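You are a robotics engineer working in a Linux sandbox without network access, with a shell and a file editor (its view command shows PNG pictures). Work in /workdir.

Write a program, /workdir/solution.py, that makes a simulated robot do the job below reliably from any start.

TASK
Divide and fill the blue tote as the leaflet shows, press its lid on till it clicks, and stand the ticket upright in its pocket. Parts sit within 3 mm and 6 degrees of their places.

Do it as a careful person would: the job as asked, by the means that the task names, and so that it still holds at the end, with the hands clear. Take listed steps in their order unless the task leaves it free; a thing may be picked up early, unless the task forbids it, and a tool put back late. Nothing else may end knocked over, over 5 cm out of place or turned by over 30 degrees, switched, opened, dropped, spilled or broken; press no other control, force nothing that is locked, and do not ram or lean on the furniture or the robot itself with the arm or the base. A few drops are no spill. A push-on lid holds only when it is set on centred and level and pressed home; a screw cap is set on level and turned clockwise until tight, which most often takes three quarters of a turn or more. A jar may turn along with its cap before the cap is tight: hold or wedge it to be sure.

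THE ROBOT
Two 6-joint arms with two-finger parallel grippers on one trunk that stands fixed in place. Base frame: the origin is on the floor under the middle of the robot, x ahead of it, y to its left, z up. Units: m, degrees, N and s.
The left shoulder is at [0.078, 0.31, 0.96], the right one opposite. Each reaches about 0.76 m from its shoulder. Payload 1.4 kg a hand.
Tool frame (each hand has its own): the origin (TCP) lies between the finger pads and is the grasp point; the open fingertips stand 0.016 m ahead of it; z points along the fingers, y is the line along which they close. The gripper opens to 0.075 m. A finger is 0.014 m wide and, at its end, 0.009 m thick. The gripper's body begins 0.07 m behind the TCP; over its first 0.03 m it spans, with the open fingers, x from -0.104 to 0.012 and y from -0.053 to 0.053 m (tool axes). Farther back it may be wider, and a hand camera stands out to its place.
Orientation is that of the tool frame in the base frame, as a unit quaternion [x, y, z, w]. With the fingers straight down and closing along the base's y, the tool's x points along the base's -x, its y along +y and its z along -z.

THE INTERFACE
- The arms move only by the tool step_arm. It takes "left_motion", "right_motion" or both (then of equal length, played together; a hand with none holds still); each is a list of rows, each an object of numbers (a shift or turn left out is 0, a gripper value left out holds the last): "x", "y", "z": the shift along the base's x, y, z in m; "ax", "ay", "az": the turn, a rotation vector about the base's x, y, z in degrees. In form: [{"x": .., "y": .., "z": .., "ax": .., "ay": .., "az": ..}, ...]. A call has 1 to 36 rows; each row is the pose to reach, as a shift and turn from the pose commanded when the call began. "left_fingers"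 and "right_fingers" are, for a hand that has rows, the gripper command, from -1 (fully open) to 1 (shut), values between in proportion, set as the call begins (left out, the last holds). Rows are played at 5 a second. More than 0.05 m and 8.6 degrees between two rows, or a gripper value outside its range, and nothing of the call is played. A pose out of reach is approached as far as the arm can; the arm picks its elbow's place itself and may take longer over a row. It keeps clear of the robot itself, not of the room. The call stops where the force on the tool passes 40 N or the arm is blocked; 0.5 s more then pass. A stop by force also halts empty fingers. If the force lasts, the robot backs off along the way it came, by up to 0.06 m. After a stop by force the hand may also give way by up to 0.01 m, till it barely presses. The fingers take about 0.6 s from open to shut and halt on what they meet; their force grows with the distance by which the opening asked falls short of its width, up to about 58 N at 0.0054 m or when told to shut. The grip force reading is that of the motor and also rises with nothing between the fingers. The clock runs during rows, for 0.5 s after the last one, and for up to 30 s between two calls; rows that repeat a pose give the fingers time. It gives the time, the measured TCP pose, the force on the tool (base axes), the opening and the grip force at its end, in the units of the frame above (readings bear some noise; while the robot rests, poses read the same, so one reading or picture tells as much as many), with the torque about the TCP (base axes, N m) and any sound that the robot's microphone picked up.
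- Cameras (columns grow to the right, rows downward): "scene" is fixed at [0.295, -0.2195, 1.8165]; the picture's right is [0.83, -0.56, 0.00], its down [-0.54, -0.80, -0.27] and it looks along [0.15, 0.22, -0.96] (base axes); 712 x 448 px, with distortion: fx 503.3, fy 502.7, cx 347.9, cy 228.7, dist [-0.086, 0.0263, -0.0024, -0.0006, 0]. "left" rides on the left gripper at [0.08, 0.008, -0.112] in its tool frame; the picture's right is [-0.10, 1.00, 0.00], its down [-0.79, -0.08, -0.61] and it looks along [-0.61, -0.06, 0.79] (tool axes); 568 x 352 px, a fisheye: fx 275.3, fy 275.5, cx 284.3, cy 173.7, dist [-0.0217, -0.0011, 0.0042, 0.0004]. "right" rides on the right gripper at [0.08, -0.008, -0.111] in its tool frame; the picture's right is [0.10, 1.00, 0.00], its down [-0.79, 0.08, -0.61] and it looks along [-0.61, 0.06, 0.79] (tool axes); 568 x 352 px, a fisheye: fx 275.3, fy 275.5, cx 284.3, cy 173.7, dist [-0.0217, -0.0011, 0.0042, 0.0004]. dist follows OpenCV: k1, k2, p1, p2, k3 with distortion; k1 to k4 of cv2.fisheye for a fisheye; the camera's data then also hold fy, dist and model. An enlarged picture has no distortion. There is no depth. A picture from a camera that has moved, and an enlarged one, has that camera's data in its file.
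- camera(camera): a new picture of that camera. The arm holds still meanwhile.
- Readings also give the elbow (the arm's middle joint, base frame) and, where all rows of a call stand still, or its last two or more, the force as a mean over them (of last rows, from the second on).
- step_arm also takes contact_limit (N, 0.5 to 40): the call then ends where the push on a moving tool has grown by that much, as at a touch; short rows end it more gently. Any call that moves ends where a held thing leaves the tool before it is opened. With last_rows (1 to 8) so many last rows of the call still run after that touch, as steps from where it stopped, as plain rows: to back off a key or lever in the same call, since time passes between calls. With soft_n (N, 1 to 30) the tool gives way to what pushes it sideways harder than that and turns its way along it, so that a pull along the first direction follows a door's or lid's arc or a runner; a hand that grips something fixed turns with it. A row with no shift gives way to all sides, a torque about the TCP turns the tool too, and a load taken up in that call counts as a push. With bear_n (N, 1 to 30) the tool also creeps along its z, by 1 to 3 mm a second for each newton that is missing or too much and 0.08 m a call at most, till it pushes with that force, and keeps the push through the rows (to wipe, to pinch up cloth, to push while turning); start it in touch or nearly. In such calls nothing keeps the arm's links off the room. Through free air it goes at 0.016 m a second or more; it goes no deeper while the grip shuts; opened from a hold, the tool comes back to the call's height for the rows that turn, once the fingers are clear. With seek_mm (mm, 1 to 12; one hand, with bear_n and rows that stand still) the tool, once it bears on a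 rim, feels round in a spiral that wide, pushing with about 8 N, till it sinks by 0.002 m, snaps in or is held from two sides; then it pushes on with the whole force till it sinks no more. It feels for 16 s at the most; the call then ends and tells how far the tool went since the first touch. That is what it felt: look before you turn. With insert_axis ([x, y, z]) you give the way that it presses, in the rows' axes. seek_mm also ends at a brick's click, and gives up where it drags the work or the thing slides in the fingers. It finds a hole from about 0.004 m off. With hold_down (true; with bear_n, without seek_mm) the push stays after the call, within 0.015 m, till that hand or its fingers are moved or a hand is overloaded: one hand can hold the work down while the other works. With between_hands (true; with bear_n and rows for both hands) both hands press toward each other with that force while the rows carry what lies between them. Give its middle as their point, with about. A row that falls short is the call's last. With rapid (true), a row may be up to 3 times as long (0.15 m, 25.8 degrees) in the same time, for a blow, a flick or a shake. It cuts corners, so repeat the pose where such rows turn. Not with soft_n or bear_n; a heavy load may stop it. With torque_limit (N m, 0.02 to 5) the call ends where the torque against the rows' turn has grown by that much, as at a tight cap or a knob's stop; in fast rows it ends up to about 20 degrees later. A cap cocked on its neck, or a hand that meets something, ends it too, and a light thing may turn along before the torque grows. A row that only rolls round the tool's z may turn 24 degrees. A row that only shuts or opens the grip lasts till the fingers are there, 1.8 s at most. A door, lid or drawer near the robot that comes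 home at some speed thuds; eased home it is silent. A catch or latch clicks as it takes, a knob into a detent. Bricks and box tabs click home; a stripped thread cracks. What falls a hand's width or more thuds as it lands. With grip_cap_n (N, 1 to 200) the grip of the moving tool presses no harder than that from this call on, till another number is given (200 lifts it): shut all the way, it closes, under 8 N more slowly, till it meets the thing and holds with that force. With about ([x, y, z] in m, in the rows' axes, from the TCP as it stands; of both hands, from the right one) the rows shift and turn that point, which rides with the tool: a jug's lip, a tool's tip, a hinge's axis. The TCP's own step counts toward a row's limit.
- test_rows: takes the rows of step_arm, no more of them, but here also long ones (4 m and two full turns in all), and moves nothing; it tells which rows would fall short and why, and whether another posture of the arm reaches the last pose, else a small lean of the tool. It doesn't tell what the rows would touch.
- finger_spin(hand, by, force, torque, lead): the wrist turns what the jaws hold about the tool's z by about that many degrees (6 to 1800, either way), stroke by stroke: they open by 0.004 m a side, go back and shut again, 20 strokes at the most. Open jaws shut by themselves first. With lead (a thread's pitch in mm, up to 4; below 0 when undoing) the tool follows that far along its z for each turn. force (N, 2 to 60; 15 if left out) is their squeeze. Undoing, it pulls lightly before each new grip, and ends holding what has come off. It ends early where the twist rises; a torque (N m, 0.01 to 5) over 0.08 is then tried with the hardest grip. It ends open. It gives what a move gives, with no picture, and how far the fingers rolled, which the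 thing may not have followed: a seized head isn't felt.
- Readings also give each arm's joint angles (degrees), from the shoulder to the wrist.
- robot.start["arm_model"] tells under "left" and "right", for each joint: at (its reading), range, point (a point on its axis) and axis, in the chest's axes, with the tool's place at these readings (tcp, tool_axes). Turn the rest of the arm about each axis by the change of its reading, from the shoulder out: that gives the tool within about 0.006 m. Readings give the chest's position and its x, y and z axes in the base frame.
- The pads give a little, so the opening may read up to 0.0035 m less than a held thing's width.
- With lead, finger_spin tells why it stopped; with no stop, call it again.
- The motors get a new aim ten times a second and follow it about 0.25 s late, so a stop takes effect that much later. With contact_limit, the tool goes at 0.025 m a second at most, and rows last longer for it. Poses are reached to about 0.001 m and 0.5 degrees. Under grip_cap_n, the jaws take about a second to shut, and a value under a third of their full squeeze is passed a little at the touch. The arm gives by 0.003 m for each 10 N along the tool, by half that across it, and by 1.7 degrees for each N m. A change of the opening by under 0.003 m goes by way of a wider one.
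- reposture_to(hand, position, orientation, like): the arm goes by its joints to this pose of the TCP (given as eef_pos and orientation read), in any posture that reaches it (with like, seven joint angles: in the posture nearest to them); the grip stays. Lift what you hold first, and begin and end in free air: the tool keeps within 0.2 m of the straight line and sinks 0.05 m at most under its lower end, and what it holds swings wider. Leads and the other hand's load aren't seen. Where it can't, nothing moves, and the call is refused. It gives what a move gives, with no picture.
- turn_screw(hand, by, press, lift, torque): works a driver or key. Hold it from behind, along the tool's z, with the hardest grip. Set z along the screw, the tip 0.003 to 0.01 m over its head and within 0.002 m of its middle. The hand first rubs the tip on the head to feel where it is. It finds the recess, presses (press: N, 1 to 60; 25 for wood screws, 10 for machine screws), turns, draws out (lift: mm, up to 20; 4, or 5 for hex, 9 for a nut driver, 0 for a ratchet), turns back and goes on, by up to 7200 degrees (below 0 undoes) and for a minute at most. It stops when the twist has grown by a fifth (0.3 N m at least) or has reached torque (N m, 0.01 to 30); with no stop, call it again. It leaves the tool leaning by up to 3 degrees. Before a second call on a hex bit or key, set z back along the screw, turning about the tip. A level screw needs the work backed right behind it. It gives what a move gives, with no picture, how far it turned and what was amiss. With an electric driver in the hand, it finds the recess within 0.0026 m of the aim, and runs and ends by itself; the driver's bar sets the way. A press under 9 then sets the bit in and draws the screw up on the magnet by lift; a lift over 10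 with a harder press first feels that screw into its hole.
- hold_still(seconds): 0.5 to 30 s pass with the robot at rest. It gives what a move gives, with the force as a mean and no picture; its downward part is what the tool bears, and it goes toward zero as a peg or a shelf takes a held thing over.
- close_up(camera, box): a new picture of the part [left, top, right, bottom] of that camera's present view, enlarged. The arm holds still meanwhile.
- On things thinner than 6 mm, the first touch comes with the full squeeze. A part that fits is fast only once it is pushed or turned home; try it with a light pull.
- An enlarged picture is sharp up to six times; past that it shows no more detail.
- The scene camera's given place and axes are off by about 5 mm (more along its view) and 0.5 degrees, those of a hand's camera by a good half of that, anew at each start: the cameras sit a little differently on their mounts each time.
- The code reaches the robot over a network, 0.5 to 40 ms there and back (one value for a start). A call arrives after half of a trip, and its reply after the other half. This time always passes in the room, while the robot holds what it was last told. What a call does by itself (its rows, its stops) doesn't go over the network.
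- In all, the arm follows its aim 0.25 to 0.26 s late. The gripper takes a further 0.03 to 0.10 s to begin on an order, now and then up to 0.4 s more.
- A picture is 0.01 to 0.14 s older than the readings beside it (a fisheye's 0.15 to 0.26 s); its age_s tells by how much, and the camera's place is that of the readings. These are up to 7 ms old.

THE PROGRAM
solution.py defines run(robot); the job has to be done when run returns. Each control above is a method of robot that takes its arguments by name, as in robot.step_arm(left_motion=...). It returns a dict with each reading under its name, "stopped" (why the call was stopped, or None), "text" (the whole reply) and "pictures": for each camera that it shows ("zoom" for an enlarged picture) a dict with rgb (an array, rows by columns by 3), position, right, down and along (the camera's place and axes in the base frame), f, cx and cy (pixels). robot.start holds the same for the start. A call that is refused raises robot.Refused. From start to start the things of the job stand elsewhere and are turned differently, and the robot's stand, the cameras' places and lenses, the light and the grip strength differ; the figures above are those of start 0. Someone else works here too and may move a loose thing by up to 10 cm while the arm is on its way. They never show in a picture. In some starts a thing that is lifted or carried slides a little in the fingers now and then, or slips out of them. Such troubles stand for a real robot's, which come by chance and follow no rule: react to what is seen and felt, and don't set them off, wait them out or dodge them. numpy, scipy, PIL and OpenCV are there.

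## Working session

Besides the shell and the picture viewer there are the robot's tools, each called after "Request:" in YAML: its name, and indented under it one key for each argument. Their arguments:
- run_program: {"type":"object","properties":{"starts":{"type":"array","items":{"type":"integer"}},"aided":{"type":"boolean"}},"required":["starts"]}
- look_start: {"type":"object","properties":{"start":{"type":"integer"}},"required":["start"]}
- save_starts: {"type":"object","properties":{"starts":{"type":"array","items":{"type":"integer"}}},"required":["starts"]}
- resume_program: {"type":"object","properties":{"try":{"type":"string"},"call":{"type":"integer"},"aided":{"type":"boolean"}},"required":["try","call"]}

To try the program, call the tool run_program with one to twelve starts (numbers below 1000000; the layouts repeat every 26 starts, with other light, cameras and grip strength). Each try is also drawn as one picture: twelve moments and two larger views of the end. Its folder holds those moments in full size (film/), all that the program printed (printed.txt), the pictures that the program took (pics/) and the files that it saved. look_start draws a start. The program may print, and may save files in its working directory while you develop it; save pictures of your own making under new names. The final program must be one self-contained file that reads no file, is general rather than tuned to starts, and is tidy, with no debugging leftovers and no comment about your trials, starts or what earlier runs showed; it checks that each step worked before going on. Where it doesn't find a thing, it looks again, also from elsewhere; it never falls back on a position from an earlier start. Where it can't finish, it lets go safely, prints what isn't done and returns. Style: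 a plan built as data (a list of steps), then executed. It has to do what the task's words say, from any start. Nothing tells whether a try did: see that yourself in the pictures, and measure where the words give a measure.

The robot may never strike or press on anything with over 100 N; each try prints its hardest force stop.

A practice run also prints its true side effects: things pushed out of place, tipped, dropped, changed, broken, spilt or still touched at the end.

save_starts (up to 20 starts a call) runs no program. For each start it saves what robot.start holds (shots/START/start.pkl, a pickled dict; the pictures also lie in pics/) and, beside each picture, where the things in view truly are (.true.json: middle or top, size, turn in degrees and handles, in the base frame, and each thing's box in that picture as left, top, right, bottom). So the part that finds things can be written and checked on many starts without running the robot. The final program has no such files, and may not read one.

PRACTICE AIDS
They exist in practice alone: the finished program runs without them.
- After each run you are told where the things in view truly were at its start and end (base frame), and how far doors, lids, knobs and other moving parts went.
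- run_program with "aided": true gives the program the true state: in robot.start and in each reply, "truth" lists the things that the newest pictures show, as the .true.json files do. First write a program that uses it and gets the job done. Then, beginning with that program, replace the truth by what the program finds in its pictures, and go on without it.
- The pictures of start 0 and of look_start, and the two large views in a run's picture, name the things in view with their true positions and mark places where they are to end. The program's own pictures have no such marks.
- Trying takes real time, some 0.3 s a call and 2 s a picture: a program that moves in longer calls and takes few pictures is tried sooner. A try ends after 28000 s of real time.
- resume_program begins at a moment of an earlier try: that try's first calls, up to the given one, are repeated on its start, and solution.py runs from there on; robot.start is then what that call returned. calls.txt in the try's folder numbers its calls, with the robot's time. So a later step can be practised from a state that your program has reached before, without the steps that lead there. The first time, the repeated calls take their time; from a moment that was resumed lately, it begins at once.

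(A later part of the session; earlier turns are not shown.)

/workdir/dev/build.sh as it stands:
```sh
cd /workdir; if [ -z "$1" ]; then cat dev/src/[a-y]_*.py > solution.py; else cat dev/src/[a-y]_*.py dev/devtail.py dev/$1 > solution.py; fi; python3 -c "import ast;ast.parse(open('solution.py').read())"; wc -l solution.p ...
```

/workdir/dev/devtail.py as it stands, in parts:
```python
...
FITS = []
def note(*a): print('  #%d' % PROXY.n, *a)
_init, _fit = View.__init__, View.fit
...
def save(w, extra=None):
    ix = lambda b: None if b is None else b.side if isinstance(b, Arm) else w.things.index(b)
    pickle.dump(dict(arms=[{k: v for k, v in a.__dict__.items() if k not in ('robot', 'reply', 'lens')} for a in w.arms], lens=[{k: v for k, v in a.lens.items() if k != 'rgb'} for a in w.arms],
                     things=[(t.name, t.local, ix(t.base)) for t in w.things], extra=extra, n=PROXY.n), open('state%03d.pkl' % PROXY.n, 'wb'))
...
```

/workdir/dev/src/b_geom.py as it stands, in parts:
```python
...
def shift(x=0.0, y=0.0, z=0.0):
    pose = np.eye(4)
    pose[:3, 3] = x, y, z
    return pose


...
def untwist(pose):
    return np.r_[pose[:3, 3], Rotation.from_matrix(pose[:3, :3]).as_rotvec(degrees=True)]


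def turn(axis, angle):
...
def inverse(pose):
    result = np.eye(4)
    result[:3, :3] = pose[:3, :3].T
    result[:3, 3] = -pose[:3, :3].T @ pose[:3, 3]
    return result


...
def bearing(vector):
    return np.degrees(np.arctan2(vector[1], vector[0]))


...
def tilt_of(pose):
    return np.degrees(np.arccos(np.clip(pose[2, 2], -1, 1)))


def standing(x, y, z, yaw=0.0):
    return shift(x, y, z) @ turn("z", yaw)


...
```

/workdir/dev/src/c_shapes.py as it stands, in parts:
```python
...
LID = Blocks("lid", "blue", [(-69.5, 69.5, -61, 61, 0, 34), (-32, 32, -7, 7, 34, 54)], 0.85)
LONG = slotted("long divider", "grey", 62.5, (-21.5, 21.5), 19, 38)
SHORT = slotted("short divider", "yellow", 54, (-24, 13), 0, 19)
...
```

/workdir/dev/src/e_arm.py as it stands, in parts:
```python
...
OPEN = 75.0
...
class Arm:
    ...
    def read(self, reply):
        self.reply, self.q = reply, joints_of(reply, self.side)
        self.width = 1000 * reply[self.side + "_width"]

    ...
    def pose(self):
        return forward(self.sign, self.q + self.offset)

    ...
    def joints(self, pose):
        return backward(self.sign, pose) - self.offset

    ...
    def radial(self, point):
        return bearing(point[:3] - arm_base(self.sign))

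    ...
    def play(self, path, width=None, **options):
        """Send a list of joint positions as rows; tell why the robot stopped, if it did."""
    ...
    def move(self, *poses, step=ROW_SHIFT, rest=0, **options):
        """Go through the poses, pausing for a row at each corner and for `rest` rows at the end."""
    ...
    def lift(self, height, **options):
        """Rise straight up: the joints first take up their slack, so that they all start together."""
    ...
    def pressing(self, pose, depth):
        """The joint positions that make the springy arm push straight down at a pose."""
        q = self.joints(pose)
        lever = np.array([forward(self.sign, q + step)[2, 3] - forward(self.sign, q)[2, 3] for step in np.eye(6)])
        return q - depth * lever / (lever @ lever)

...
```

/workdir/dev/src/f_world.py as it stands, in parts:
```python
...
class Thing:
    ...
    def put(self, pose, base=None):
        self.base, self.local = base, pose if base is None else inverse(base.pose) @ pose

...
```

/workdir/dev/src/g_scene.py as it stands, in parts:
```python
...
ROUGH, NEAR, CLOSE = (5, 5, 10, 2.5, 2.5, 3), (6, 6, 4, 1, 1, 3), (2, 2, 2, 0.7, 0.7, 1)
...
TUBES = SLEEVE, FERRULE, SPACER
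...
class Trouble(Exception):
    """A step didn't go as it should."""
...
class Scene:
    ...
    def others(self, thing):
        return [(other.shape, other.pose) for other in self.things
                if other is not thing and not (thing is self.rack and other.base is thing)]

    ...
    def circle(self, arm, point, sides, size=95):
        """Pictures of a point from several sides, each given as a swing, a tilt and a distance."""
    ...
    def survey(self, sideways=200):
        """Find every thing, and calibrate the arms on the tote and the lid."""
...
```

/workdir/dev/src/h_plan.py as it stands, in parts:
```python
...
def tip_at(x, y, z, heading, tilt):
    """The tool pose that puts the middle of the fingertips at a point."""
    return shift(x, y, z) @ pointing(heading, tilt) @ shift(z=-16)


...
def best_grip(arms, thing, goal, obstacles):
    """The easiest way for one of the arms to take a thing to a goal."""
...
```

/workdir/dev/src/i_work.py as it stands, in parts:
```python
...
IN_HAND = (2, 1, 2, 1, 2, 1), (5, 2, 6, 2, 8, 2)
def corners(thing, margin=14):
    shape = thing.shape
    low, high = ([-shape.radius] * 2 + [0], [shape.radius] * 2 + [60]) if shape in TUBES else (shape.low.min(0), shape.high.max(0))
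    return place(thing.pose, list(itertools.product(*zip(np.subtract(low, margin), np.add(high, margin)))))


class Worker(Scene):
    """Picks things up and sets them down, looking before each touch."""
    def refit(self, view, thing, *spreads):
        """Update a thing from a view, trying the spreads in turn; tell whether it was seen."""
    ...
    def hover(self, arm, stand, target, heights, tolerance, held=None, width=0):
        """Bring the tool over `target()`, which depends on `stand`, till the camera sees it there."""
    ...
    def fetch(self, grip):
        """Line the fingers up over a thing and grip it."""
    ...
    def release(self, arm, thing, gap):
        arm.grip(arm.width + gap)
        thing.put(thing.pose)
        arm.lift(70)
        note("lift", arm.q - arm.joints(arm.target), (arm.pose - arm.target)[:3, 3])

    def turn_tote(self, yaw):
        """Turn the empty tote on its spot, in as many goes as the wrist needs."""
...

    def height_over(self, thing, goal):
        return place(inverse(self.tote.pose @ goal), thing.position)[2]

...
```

```bash
cd /workdir/dev; python3 - <<'E'
s=open('src/i_work.py').read()
s=s[:s.index('    def height_over(')]
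s+='''    def offset(self, thing, goal):
        return untwist(inverse(self.tote.pose @ goal) @ thing.pose)

    def lower(self, arm, thing, goal, path):
        """Lower a held thing along (x, y, z) steps from its goal; tell the height that it got to."""
        poses = [self.tote.pose @ goal @ shift(*step) @ inverse(thing.local) for step in path]
        arm.play([arm.joints(pose) for pose in poses + poses[-1:] * 2])
        arm.target = poses[-1]
        note("lower", path[-1][2], self.offset(thing, goal), arm.reply[arm.side + "_ft_force"])
        return self.offset(thing, goal)[2]

    def line_up(self, arm, thing, goal, heights, tolerance=1.0):
        self.hover(arm, self.tote, lambda: self.tote.pose @ goal @ inverse(thing.local), heights, tolerance, thing)

    def take(self, shape, goal):
        """Pick up the handiest loose thing of a shape; return the arm, the thing and its goal."""
        grip = min((best_grip(self.arms, thing, self.tote.pose @ goal, self.others(thing))
                    for thing in self.things if thing.shape is shape and thing.base is not self.tote), key=lambda grip: grip.cost)
        if grip.cost == np.inf:
            raise Trouble(f"no {shape.name} is within reach")
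        note("TAKE", shape.name, grip.arm.side, round(180 - tilt_of(grip.hold.pose)), round(grip.cost, 1))
        self.fetch(grip)
        grip.arm.lift(85)
        return grip.arm, grip.thing, goal @ grip.end

    def slot_divider(self, shape, goal):
        """A divider comes down a little to one end, and slides along the rim till that end drops in too."""
        arm, thing, goal = self.take(shape, goal)
        outward = (inverse(self.tote.pose @ goal) @ turn("z", arm.radial(self.tote.position)))[:2, :2]
        along, inward = np.array([np.sign(outward[0] @ [1, -1]), 0]), np.array([0, -outward[1, 0]])
        slide = (-1.2, 0, 43), (-1.2, 0.5, 38.5), (0.3, 1, 37.5), (1.8, 1, 36.5), (1.8, 0.5, 33), (0.6, 0, 30)
        for bias in 0, -0.6, 0.6, -1.2, 1.2, 0:
            self.line_up(arm, thing, goal @ shift(*(bias - 1.2) * along), (62, 49))
            if self.lower(arm, thing, goal, [(*(bias + x) * along + y * inward, z) for x, y, z in slide]) < 36.5:
                height = self.lower(arm, thing, goal, [(0, 0, z) for z in (24, 18, 12, 6, 0, -2)])
                if height < 10:
                    break
            arm.lift(55 - self.offset(thing, goal)[2])
        else:
            raise Trouble(f"the {thing.name} doesn't go into its slots")
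        if height > 2:
            self.lower(arm, thing, goal, [(0, 0, -2 - height)])
        self.release(arm, thing, 8)
        thing.put(self.tote.pose @ goal, self.tote)

    def stand_tube(self, shape, goal):
        arm, thing, goal = self.take(shape, goal)
        for _ in range(5):
            self.line_up(arm, thing, goal, (75, 50))
            if self.lower(arm, thing, goal, [(0, 0, z) for z in (43, 36, 29)]) < 34.5:
                break
            arm.lift(30)
        else:
            raise Trouble(f"the {thing.name} doesn't go into its cell")
        self.lower(arm, thing, goal, [(0, 0, z) for z in (22, 15, 8, 3, -0.5)])
        self.release(arm, thing, 5)
        thing.put(self.tote.pose @ goal, self.tote)
        view = self.view(arm, corners(self.tote))
        note("PLACED", self.refit(view, self.tote, NEAR), self.refit(view, thing, (3, 3, 0.5, 0.3, 0.3, 0.01)), self.offset(thing, goal))
'''
open('src/i_work.py','w').write(s)
E
cat > x12.py <<'E'
def main(robot):
    w=Worker(robot); w.survey(); w.turn_tote(w.left.radial(w.tote.position)-15)
    for sh,g in [(LONG,shift(0,y,3)) for y in(13,-24)]+[(SHORT,standing(x,0,3,90)) for x in(-21.5,21.5)]: w.slot_divider(sh,g)
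    for sh,y in zip(TUBES,(34.5,-5.5,-40)):
        for x in(0,-43,43): w.stand_tube(sh,shift(x,y,3))
    a,t,g=w.take(LID,shift(z=33)); w.line_up(a,t,g,(48,20))
    for z in (12,6,0):
        w.lower(a,t,g,[(0,0,z+3),(0,0,z)]); v=w.view(a,corners(w.tote)); note('LID',w.refit(v,t,*IN_HAND),w.refit(v,w.tote,CLOSE),w.offset(t,g))
    a.grip(OPEN); t.put(t.pose); a.lift(60); v=w.view(a,corners(w.tote)); note('LID',w.refit(v,t,NEAR),w.refit(v,w.tote,CLOSE),w.offset(t,g))
    T=lambda: t.pose@shift(z=54)@turn('z',a.radial(t.position)-bearing(t.pose[:,0]))@tip_at(0,0,0,0,10)
    w.hover(a,t,T,(40,15),1.5); a.move(T(),step=5,rest=2)
    for d in (5,10,15,20,25,30,40):
        a.play([a.pressing(T(),d)]*3); note('PRESS',d,(a.pose-T())[:3,3],a.reply[a.side+'_ft_force'])
        if 'click' in a.reply['text']: print(a.reply['text'][-300:]); break
    a.play([a.joints(T())]*2); a.lift(60); v=w.view(a,corners(w.tote)); note('LID',w.refit(v,t,NEAR),w.refit(v,w.tote,CLOSE),w.offset(t,g)); save(w)
    w.circle(w.right,w.tote.position,[(0,40,260)])
E
python3 - <<'E'
s=open('/workdir/dev/devtail.py').read()
s=s.replace("def note(*a): print('  #%d' % PROXY.n, *a)","NOTES = open('notes.txt', 'w')\ndef note(*a):\n    print('#%d' % PROXY.n, *a, file=NOTES, flush=True)\n    if a[0] in LOUD: print('#%d' % PROXY.n, *a)\nLOUD = ('LID', 'PRESS', 'TROUBLE')")
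open('/workdir/dev/devtail.py','w').write(s)
E
sh build.sh x12.py
```

```text
1093 solution.py
```

Request:
run_program:
  starts: [3,14]
  aided: true

```text
start 3: the program ran to its end; ended at 353 s after 177 calls; force stops 0; side effects: pt sleeve0 is still touched; picture: runs/019_start3/film.png
truly, at the start (base frame, m): blue tote middle [0.38, 0.044, 0.765], turned -92.0 degrees; long divider middle [0.393, 0.262, 0.765], turned -73.0 degrees; short divider middle [0.466, 0.284, 0.765], turned -73.0 degrees; long divider middle [0.429, 0.273, 0.765], turned -73.0 degrees; short divider middle [0.502, 0.295, 0.765], turned -73.0 degrees; blacked spacer tube middle [0.268, 0.073, 0.77], turned -153.0 degrees; blacked spacer tube middle [0.315, -0.099, 0.77], turned 11.0 degrees; blacked spacer tube middle [0.366, -0.234, 0.77], turned 95.0 degrees; grooved chrome ferrule middle [0.333, -0.337, 0.77], turned 104.0 degrees; grooved chrome ferrule middle [0.316, -0.196, 0.77], turned -109.0 degrees; grooved chrome ferrule middle [0.521, 0.148, 0.77], turned -131.0 degrees; anodised grip sleeve middle [0.558, -0.295, 0.77], turned 42.0 degrees; anodised grip sleeve middle [0.558, -0.088, 0.77], turned 24.0 degrees; anodised grip sleeve middle [0.429, -0.189, 0.77], turned 79.0 degrees; batch ticket middle [0.356, 0.251, 0.768], turned -73.0 degrees; tote lid middle [0.551, 0.032, 0.767], turned -88.0 degrees
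truly, at the end (base frame, m): blue tote middle [0.382, 0.042, 0.765], turned -50.0 degrees; long divider middle [0.367, 0.029, 0.766], turned -50.0 degrees; short divider middle [0.372, 0.061, 0.766], turned 40.0 degrees; long divider middle [0.396, 0.053, 0.766], turned -50.0 degrees; short divider middle [0.4, 0.028, 0.766], turned 40.0 degrees; blacked spacer tube middle [0.268, 0.073, 0.77], turned -153.0 degrees; blacked spacer tube middle [0.315, -0.099, 0.77], turned 11.0 degrees; blacked spacer tube middle [0.366, -0.234, 0.77], turned 95.0 degrees; grooved chrome ferrule middle [0.333, -0.337, 0.77], turned 104.0 degrees; grooved chrome ferrule middle [0.316, -0.196, 0.77], turned -109.0 degrees; grooved chrome ferrule middle [0.521, 0.148, 0.77], turned -131.0 degrees; anodised grip sleeve middle [0.412, 0.067, 0.829], turned 81.0 degrees; anodised grip sleeve middle [0.558, -0.088, 0.77], turned 24.0 degrees; anodised grip sleeve middle [0.429, -0.189, 0.77], turned 79.0 degrees; batch ticket middle [0.34, 0.245, 0.768], turned -73.0 degrees; tote lid middle [0.551, 0.032, 0.767], turned -88.0 degrees
Traceback (most recent call last):
  File "solution.py", line 1014, in stand_tube
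    self.line_up(arm, thing, goal, (75, 50))
    ~~~~~~~~~~~~^^^^^^^^^^^^^^^^^^^^^^^^^^^^
  File "solution.py", line 978, in line_up
    self.hover(arm, self.tote, lambda: self.tote.pose @ goal @ inverse(thing.local), heights, tolerance, thing)
    ~~~~~~~~~~^^^^^^^^^^^^^^^^^^^^^^^^^^^^^^^^^^^^^^^^^^^^^^^^^^^^^^^^^^^^^^^^^^^^^^^^^^^^^^^^^^^^^^^^^^^^^^^^^
  File "solution.py", line 906, in hover
    raise Trouble(f"the {held.name} isn't seen in the fingers")
<run_path>.Trouble: the red sleeve isn't seen in the fingers
calls 177 time 353.4

start 14: the program ran to its end; ended at 637 s after 350 calls; force stops 0; side effects: none; picture: runs/019_start14/film.png
truly, at the start (base frame, m): blue tote middle [0.372, -0.007, 0.765], turned 89.0 degrees; long divider middle [0.372, 0.239, 0.765], turned -87.0 degrees; short divider middle [0.448, 0.243, 0.765], turned -87.0 degrees; long divider middle [0.41, 0.241, 0.765], turned -87.0 degrees; short divider middle [0.486, 0.245, 0.765], turned -87.0 degrees; blacked spacer tube middle [0.311, 0.14, 0.77], turned -178.0 degrees; blacked spacer tube middle [0.364, -0.26, 0.77], turned 132.0 degrees; blacked spacer tube middle [0.569, -0.312, 0.77], turned 119.0 degrees; grooved chrome ferrule middle [0.657, -0.237, 0.77], turned -59.0 degrees; grooved chrome ferrule middle [0.305, -0.162, 0.77], turned 143.0 degrees; grooved chrome ferrule middle [0.438, -0.3, 0.77], turned 68.0 degrees; anodised grip sleeve middle [0.481, -0.363, 0.77], turned -178.0 degrees; anodised grip sleeve middle [0.537, -0.14, 0.77], turned 5.0 degrees; anodised grip sleeve middle [0.366, -0.17, 0.77], turned 155.0 degrees; batch ticket middle [0.334, 0.238, 0.768], turned -87.0 degrees; tote lid middle [0.544, -0.01, 0.767],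 turned -90.0 degrees
truly, at the end (base frame, m): blue tote middle [0.359, -0.01, 0.765], turned -57.0 degrees; long divider middle [0.344, -0.02, 0.766], turned -57.0 degrees; short divider middle [0.353, 0.011, 0.766], turned 33.0 degrees; long divider middle [0.375, 0.0, 0.766], turned -57.0 degrees; short divider middle [0.375, -0.025, 0.766], turned 33.0 degrees; blacked spacer tube middle [0.328, -0.029, 0.777], turned 154.0 degrees; blacked spacer tube middle [0.354, -0.064, 0.777], turned 180.0 degrees; blacked spacer tube middle [0.307, 0.007, 0.777], turned 165.0 degrees; grooved chrome ferrule middle [0.381, -0.048, 0.777], turned 144.0 degrees; grooved chrome ferrule middle [0.36, -0.008, 0.777], turned 115.0 degrees; anodised grip sleeve middle [0.414, -0.025, 0.777], turned -72.0 degrees; anodised grip sleeve middle [0.394, 0.012, 0.777], turned 36.0 degrees; anodised grip sleeve middle [0.368, 0.046, 0.777], turned 168.0 degrees; batch ticket middle [0.329, 0.238, 0.768], turned -88.0 degrees; tote lid middle [0.364, -0.007, 0.808], turned -57.0 degrees; divider stand middle [0.405, 0.241, 0.749], turned -88.0 degrees
#326 LID True True [-0.2  0.6 12.4  0.1 -0.2 -0. ]
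#328 LID True True [-0.3  0.6  7.2 -0.1 -0.3 -0. ]
#330 LID True True [-0.3  1.   4.9  0.1 -0.3 -0. ]
#333 LID True False [-0.   0.8  5.1 -0.8 -0.  -0.1]
#341 PRESS 5 [0.8 1.2 2.3] [1.8, 0.5, 7.5]
#342 PRESS 10 [0.9 1.1 2.4] [-0.1, -0.9, 8.4]
#343 PRESS 15 [0.6 1.2 2. ] [-0.9, -0.2, 8.9]
#344 PRESS 20 [-0.2  1.1  1.3] [-0.1, -1.4, 9.9]
#345 PRESS 25 [-0.   1.6  1.3] [0.2, -0.5, 12.3]
#346 PRESS 30 [0.1 0.7 0.8] [0.0, 0.5, 15.0]
  #347 None ['heard: snap']
#347 PRESS 40 [ 0.3  0.4 -0.7] [1.1, 0.9, 17.7]
#350 LID True False [ 0.1  0.3  3.9 -1.   0.3  0.1]
calls 350 time 636.7
```

```bash
cd /workdir/dev; ls; wc -l src/*; cat build.sh; cat src/a_head* src/b_geom* src/c_shapes*
```

```text
006_start18.pkl
006_start2.pkl
009_start14.pkl
a.py
build.sh
core.py
devtail.py
dv.py
ed.py
k0.py
lay.py
leaf.py
mont.py
plot.py
rp.py
src
t1.py
t10.py
t11.py
t12.py
t13.py
t14.py
t15.py
t16.py
t17.py
t2.py
t3.py
t4.py
t5.py
t6.py
t7.py
t8.py
t9.py
toteviews.pkl
v0.py
x1.py
x10.py
x11.py
x12.py
x2.py
x3.py
x4.py
x5.py
x6.py
x7.py
x8.py
x9.py
xbase.py
   13 src/a_head.py
   93 src/b_geom.py
  135 src/c_shapes.py
  203 src/d_vision.py
  152 src/e_arm.py
   64 src/f_world.py
  135 src/g_scene.py
   62 src/h_plan.py
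  167 src/i_work.py
 1024 total
cd /workdir; if [ -z "$1" ]; then cat dev/src/[a-y]_*.py > solution.py; else cat dev/src/[a-y]_*.py dev/devtail.py dev/$1 > solution.py; fi; python3 -c "import ast;ast.parse(open('solution.py').read())"; wc -l solution.py
"""Divide and fill the blue tote, press its lid on and stand the ticket in its pocket.

Lengths are in millimetres and angles in degrees; poses are 4x4 matrices.
"""
import functools
import itertools

import cv2
import numpy as np
from scipy.optimize import least_squares
from scipy.spatial.transform import Rotation


# ---------------------------------------------------------------- poses and kinematics

def shift(x=0.0, y=0.0, z=0.0):
    pose = np.eye(4)
    pose[:3, 3] = x, y, z
    return pose


def twist(vector):
    """The pose of a shift and a rotation vector."""
    pose = shift(*vector[:3])
    pose[:3, :3] = cv2.Rodrigues(np.radians(np.array(vector[3:], float)))[0]
    return pose


def untwist(pose):
    return np.r_[pose[:3, 3], Rotation.from_matrix(pose[:3, :3]).as_rotvec(degrees=True)]


def turn(axis, angle):
    i, j = {"x": (1, 2), "y": (2, 0), "z": (0, 1)}[axis]
    pose = np.eye(4)
    pose[i, i] = pose[j, j] = np.cos(np.radians(angle))
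    pose[j, i] = np.sin(np.radians(angle))
    pose[i, j] = -pose[j, i]
    return pose


def inverse(pose):
    result = np.eye(4)
    result[:3, :3] = pose[:3, :3].T
    result[:3, 3] = -pose[:3, :3].T @ pose[:3, 3]
    return result


def place(pose, points):
    return np.asarray(points, float) @ pose[:3, :3].T + pose[:3, 3]


def bearing(vector):
    return np.degrees(np.arctan2(vector[1], vector[0]))


def wrap(angle):
    return (angle + 180) % 360 - 180


def tilt_of(pose):
    return np.degrees(np.arccos(np.clip(pose[2, 2], -1, 1)))


def standing(x, y, z, yaw=0.0):
    return shift(x, y, z) @ turn("z", yaw)


def pointing(heading, tilt=0.0, lean=0.0):
    """Fingers down, the camera looking along `heading`; `tilt` raises the fingers that way."""
    return turn("z", heading) @ turn("y", -tilt) @ turn("x", lean) @ turn("y", 180)


UPPER_ARM, FOREARM, ELBOW_BEND, WRIST, HAND, HAND_OFFSET, SHOULDER = 264, 252.24, 13.76, 74, 166, 44.6, 20
JOINT_LOW = np.array([-148, -15, ELBOW_BEND + 12, -88, 2, -118])
JOINT_HIGH = np.array([173, 118, 150, 88, 178, 118])


def arm_base(sign):
    return np.array([60.0, 300.0 * sign, 960.0])


def forward(sign, q):
    """The tool's pose at six joint angles; sign is 1 for the left arm and -1 for the right."""
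    return (shift(*arm_base(sign)) @ turn("z", -sign * q[0]) @ shift(SHOULDER)
            @ turn("y", q[1]) @ shift(z=UPPER_ARM) @ turn("y", q[2] - ELBOW_BEND) @ shift(z=FOREARM)
            @ turn("y", q[3] + ELBOW_BEND) @ shift(z=WRIST) @ turn("x", sign * (90 - q[4]))
            @ turn("z", -sign * q[5]) @ shift(HAND_OFFSET, 0, HAND))


def backward(sign, pose):
    """The joint angles for a pose; the elbow is straight where the pose is too far away."""
    wrist = place(pose, [-HAND_OFFSET, 0, -HAND]) - arm_base(sign)
    swing = bearing(wrist)
    hand = turn("z", -swing) @ pose
    pitch = np.degrees(np.arctan2(hand[0, 2], hand[2, 2])) % 360
    yaw = -np.degrees(np.arcsin(np.clip(hand[1, 2], -1, 1)))
    roll = bearing((turn("x", -yaw) @ turn("y", -pitch) @ hand)[:, 0])
    out = np.hypot(*wrist[:2]) - SHOULDER - WRIST * np.sin(np.radians(pitch))
    up = wrist[2] - WRIST * np.cos(np.radians(pitch))
    bend = np.arccos(np.clip((out**2 + up**2 - UPPER_ARM**2 - FOREARM**2) / (2 * UPPER_ARM * FOREARM), -1, 1))
    lift = np.degrees(np.arctan2(out, up) - np.arctan2(FOREARM * np.sin(bend), UPPER_ARM + FOREARM * np.cos(bend)))
    elbow = np.degrees(bend) + ELBOW_BEND
    return np.array([-sign * swing, lift, elbow, pitch - lift - elbow, 90 - sign * yaw, -sign * roll])


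# ---------------------------------------------------------------- the things' shapes

TABLE, MAT = 740.0, 743.0


class Blocks:
    """A body of boxes (x0, x1, y0, y1, z0, z1) with rounded edges; the first box holds its top face."""

    def __init__(self, name, colour, boxes, bevel, corner=1.5):
        self.name, self.colour, self.bevel = name, colour, bevel
        boxes = np.array(boxes, float)
        self.low, self.high = boxes[:, 0::2], boxes[:, 1::2]
        self.height = self.high[0, 2]
        samples = []
        for low, high in zip(self.low, self.high):
            for axis, side1, side2 in itertools.product(range(3), (-1, 1), (-1, 1)):
                along, normal1, normal2 = np.roll(np.eye(3), -axis, 0) * [[1], [side1], [side2]]
                middle = (low + high + (high - low) * (normal1 + normal2)) / 2
                half = (high - low)[axis] / 2 - corner
                for step in np.linspace(-half, half, max(0, int(half) + 1)):
                    point = middle + along * step
                    beside = point + 0.1 * np.array([normal1 + normal2, normal1 - normal2, normal2 - normal1])
                    if self.distance(beside).min() > 0:
                        samples.append([point, along, normal1, normal2])
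        self.edges = np.array(samples).transpose(1, 0, 2)

    def distance(self, points):
        outside = np.maximum(self.low - points[:, None], points[:, None] - self.high)
        return (np.linalg.norm(np.maximum(outside, 0), axis=2) + np.minimum(outside.max(2), 0)).min(1)

    def hides(self, eye, points):
        ray = (eye - points)[:, None] + 1e-9
        near, far = (self.low - points[:, None]) / ray, (self.high - points[:, None]) / ray
        enter, leave = np.minimum(near, far).max(2), np.maximum(near, far).min(2)
        return ((leave > np.maximum(enter, 0)) & (enter < 1)).any(1)

    def outline(self, eye):
        """Points of the contour as seen from `eye`, with its direction and its outward direction."""
        points, along, normal1, normal2 = self.edges
        sight = eye - points
        outward = np.cross(along, sight)
        outward *= (np.sign((outward * (normal1 + normal2)).sum(1)) / np.linalg.norm(outward, axis=1))[:, None]
        keep = ((sight * normal1).sum(1) > 0) != ((sight * normal2).sum(1) > 0)
        keep[keep] = ~self.hides(eye, (points + 0.2 * (normal1 + normal2))[keep])
        return (points + self.bevel * (outward - normal1 - normal2))[keep], along[keep], outward[keep]

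    def top_edge(self):
        points, _, normal1, normal2 = self.edges
        keep = (points[:, 2] == self.height) & (normal1[:, 2] + normal2[:, 2] > 0) & (self.edges[1][:, 2] == 0)
        return points[keep][::5], (normal1 + normal2)[keep][::5] * [1, 1, 0]


class Tube:
    """An open tube that stands on its origin."""
    height = 60.0

    def __init__(self, name, colour, radius, wall):
        self.name, self.colour, self.radius, self.wall = name, colour, radius, wall
        angles = np.radians(np.arange(0, 360, 7.5))
        self.spokes = np.c_[np.cos(angles), np.sin(angles), 0 * angles]

    def distance(self, points):
        outside = np.c_[np.hypot(*points[:, :2].T) - self.radius, abs(points[:, 2] - 30) - 30]
        return np.linalg.norm(np.maximum(outside, 0), axis=1) + np.minimum(outside.max(1), 0)

    def hides(self, eye, points):
        ray = eye - points
        ends = np.sort((np.array([[0.0], [self.height]]) - points[:, 2]) / (ray[:, 2] + 1e-9), axis=0).clip(0, 1)
        nearest = (-(points * ray)[:, :2].sum(1) / ((ray[:, :2] ** 2).sum(1) + 1e-9)).clip(*ends)
        return (ends[1] > ends[0]) & (np.hypot(*(points + ray * nearest[:, None])[:, :2].T) < self.radius)

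    def outline(self, eye):
        top, outward = self.top_edge(1)
        near = self.spokes[self.spokes @ eye > self.radius * 1.2]
        points, outward = [top, near * self.radius], [outward, near]
        for side in (-1, 1):
            angle = np.radians(bearing(eye)) + side * np.arccos(min(1, self.radius / np.hypot(*eye[:2])))
            spoke = np.tile([np.cos(angle), np.sin(angle), 0], (24, 1))
            points.append(spoke * self.radius + np.outer(np.linspace(3, 57, 24), [0, 0, 1]))
            outward.append(spoke)
        points, outward = np.vstack(points), np.vstack(outward)
        along = np.cross([0, 0, 1], outward)
        along[-48:] = 0, 0, 1
        outward[points[:, 2] == 0, 2] = -1
        return points, along, outward

    def top_edge(self, every=2):
        spokes = self.spokes[::every]
        points = np.vstack([spokes * self.radius, spokes * (self.radius - self.wall)])
        return points + [0, 0, self.height], np.vstack([spokes, -spokes])


def slotted(name, colour, half, slots, low, high):
    """A divider, 3 thick and 38 high, with two slots from `low` to `high`."""
    ends = [-half] + [slot + side for slot in slots for side in (-1.85, 1.85)] + [half]
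    tabs = [(x0, x1, -1.5, 1.5, 0, 38) for x0, x1 in zip(ends[::2], ends[1::2])]
    spine = (-half, half, -1.5, 1.5) + ((high, 38) if high < 38 else (0, low))
    return Blocks(name, colour, tabs + [spine], 0.5, 2.5)


TOTE = Blocks("tote", "blue", [
    (-66, 66, -57.5, -54.5, 0, 44), (-66, 66, 54.5, 57.5, 0, 44), (-66, -63, -57.5, 57.5, 0, 44),
    (63, 66, -57.5, 57.5, 0, 44), (-66, 66, -57.5, 57.5, 0, 3), (-37, 37, -62.5, -57.5, 0, 22),
    (-37, -33, -68, -57.5, 0, 22), (33, 37, -68, -57.5, 0, 22), (-37, -27, -68, -65.5, 0, 22),
    (27, 37, -68, -65.5, 0, 22), (-37, 37, -68, -65.5, 0, 8), (-37, 37, -68, -57.5, 0, 3)], 0.85)
LID = Blocks("lid", "blue", [(-69.5, 69.5, -61, 61, 0, 34), (-32, 32, -7, 7, 34, 54)], 0.85)
LONG = slotted("long divider", "grey", 62.5, (-21.5, 21.5), 19, 38)
SHORT = slotted("short divider", "yellow", 54, (-24, 13), 0, 19)
TICKET = Blocks("ticket", "paper", [(-32, 32, -0.5, 0.5, 0, 44)], 0.1)
RACK = Blocks("rack", "any", [(-40, 40, -91, 91, -6, 12)], 1.0)
SLEEVE = Tube("red sleeve", "red", 18, 3.0)
FERRULE = Tube("chrome ferrule", "chrome", 15, 2.5)
SPACER = Tube("black tube", "black", 12.5, 2.5)


def hand_pieces(width, tip=0):
    """The corners of the hand's convex pieces in the tool frame, with fingers at least `tip` thick."""
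    sections = [(16, -6, 2), (-10, -35, 6.5), (-25, -55, 12), (-62, -104, 25)]
    pieces = []
    for side, pair in itertools.product((-1, 1), zip(sections, sections[1:])):
        pieces.append([(x, side * (width / 2 + y), z) for z, back, thick in pair
                       for x in (6, back) for y in (0, max(thick, tip))])
    pieces.append([(x, y, z) for z in (-62, -100) for x in (12, -104) for y in (-53, 53)])
    return np.array(pieces, float)


@functools.cache
def hand_points(width):
    """Points all over the hand and its camera, in the tool frame."""
    camera = [(x, y, z) for x, z in ((93, -104), (109, -124), (73, -121), (90, -140)) for y in (-26, 26)]
    ramps = [np.linspace([1, 0], [0, 1], count) for count in (6, 7, 3)]
    weights = np.einsum("ai,bj,ck->abcijk", *ramps).reshape(-1, 8)
    return np.vstack([weights @ piece for piece in list(hand_pieces(width, 9)) + [camera]])
```

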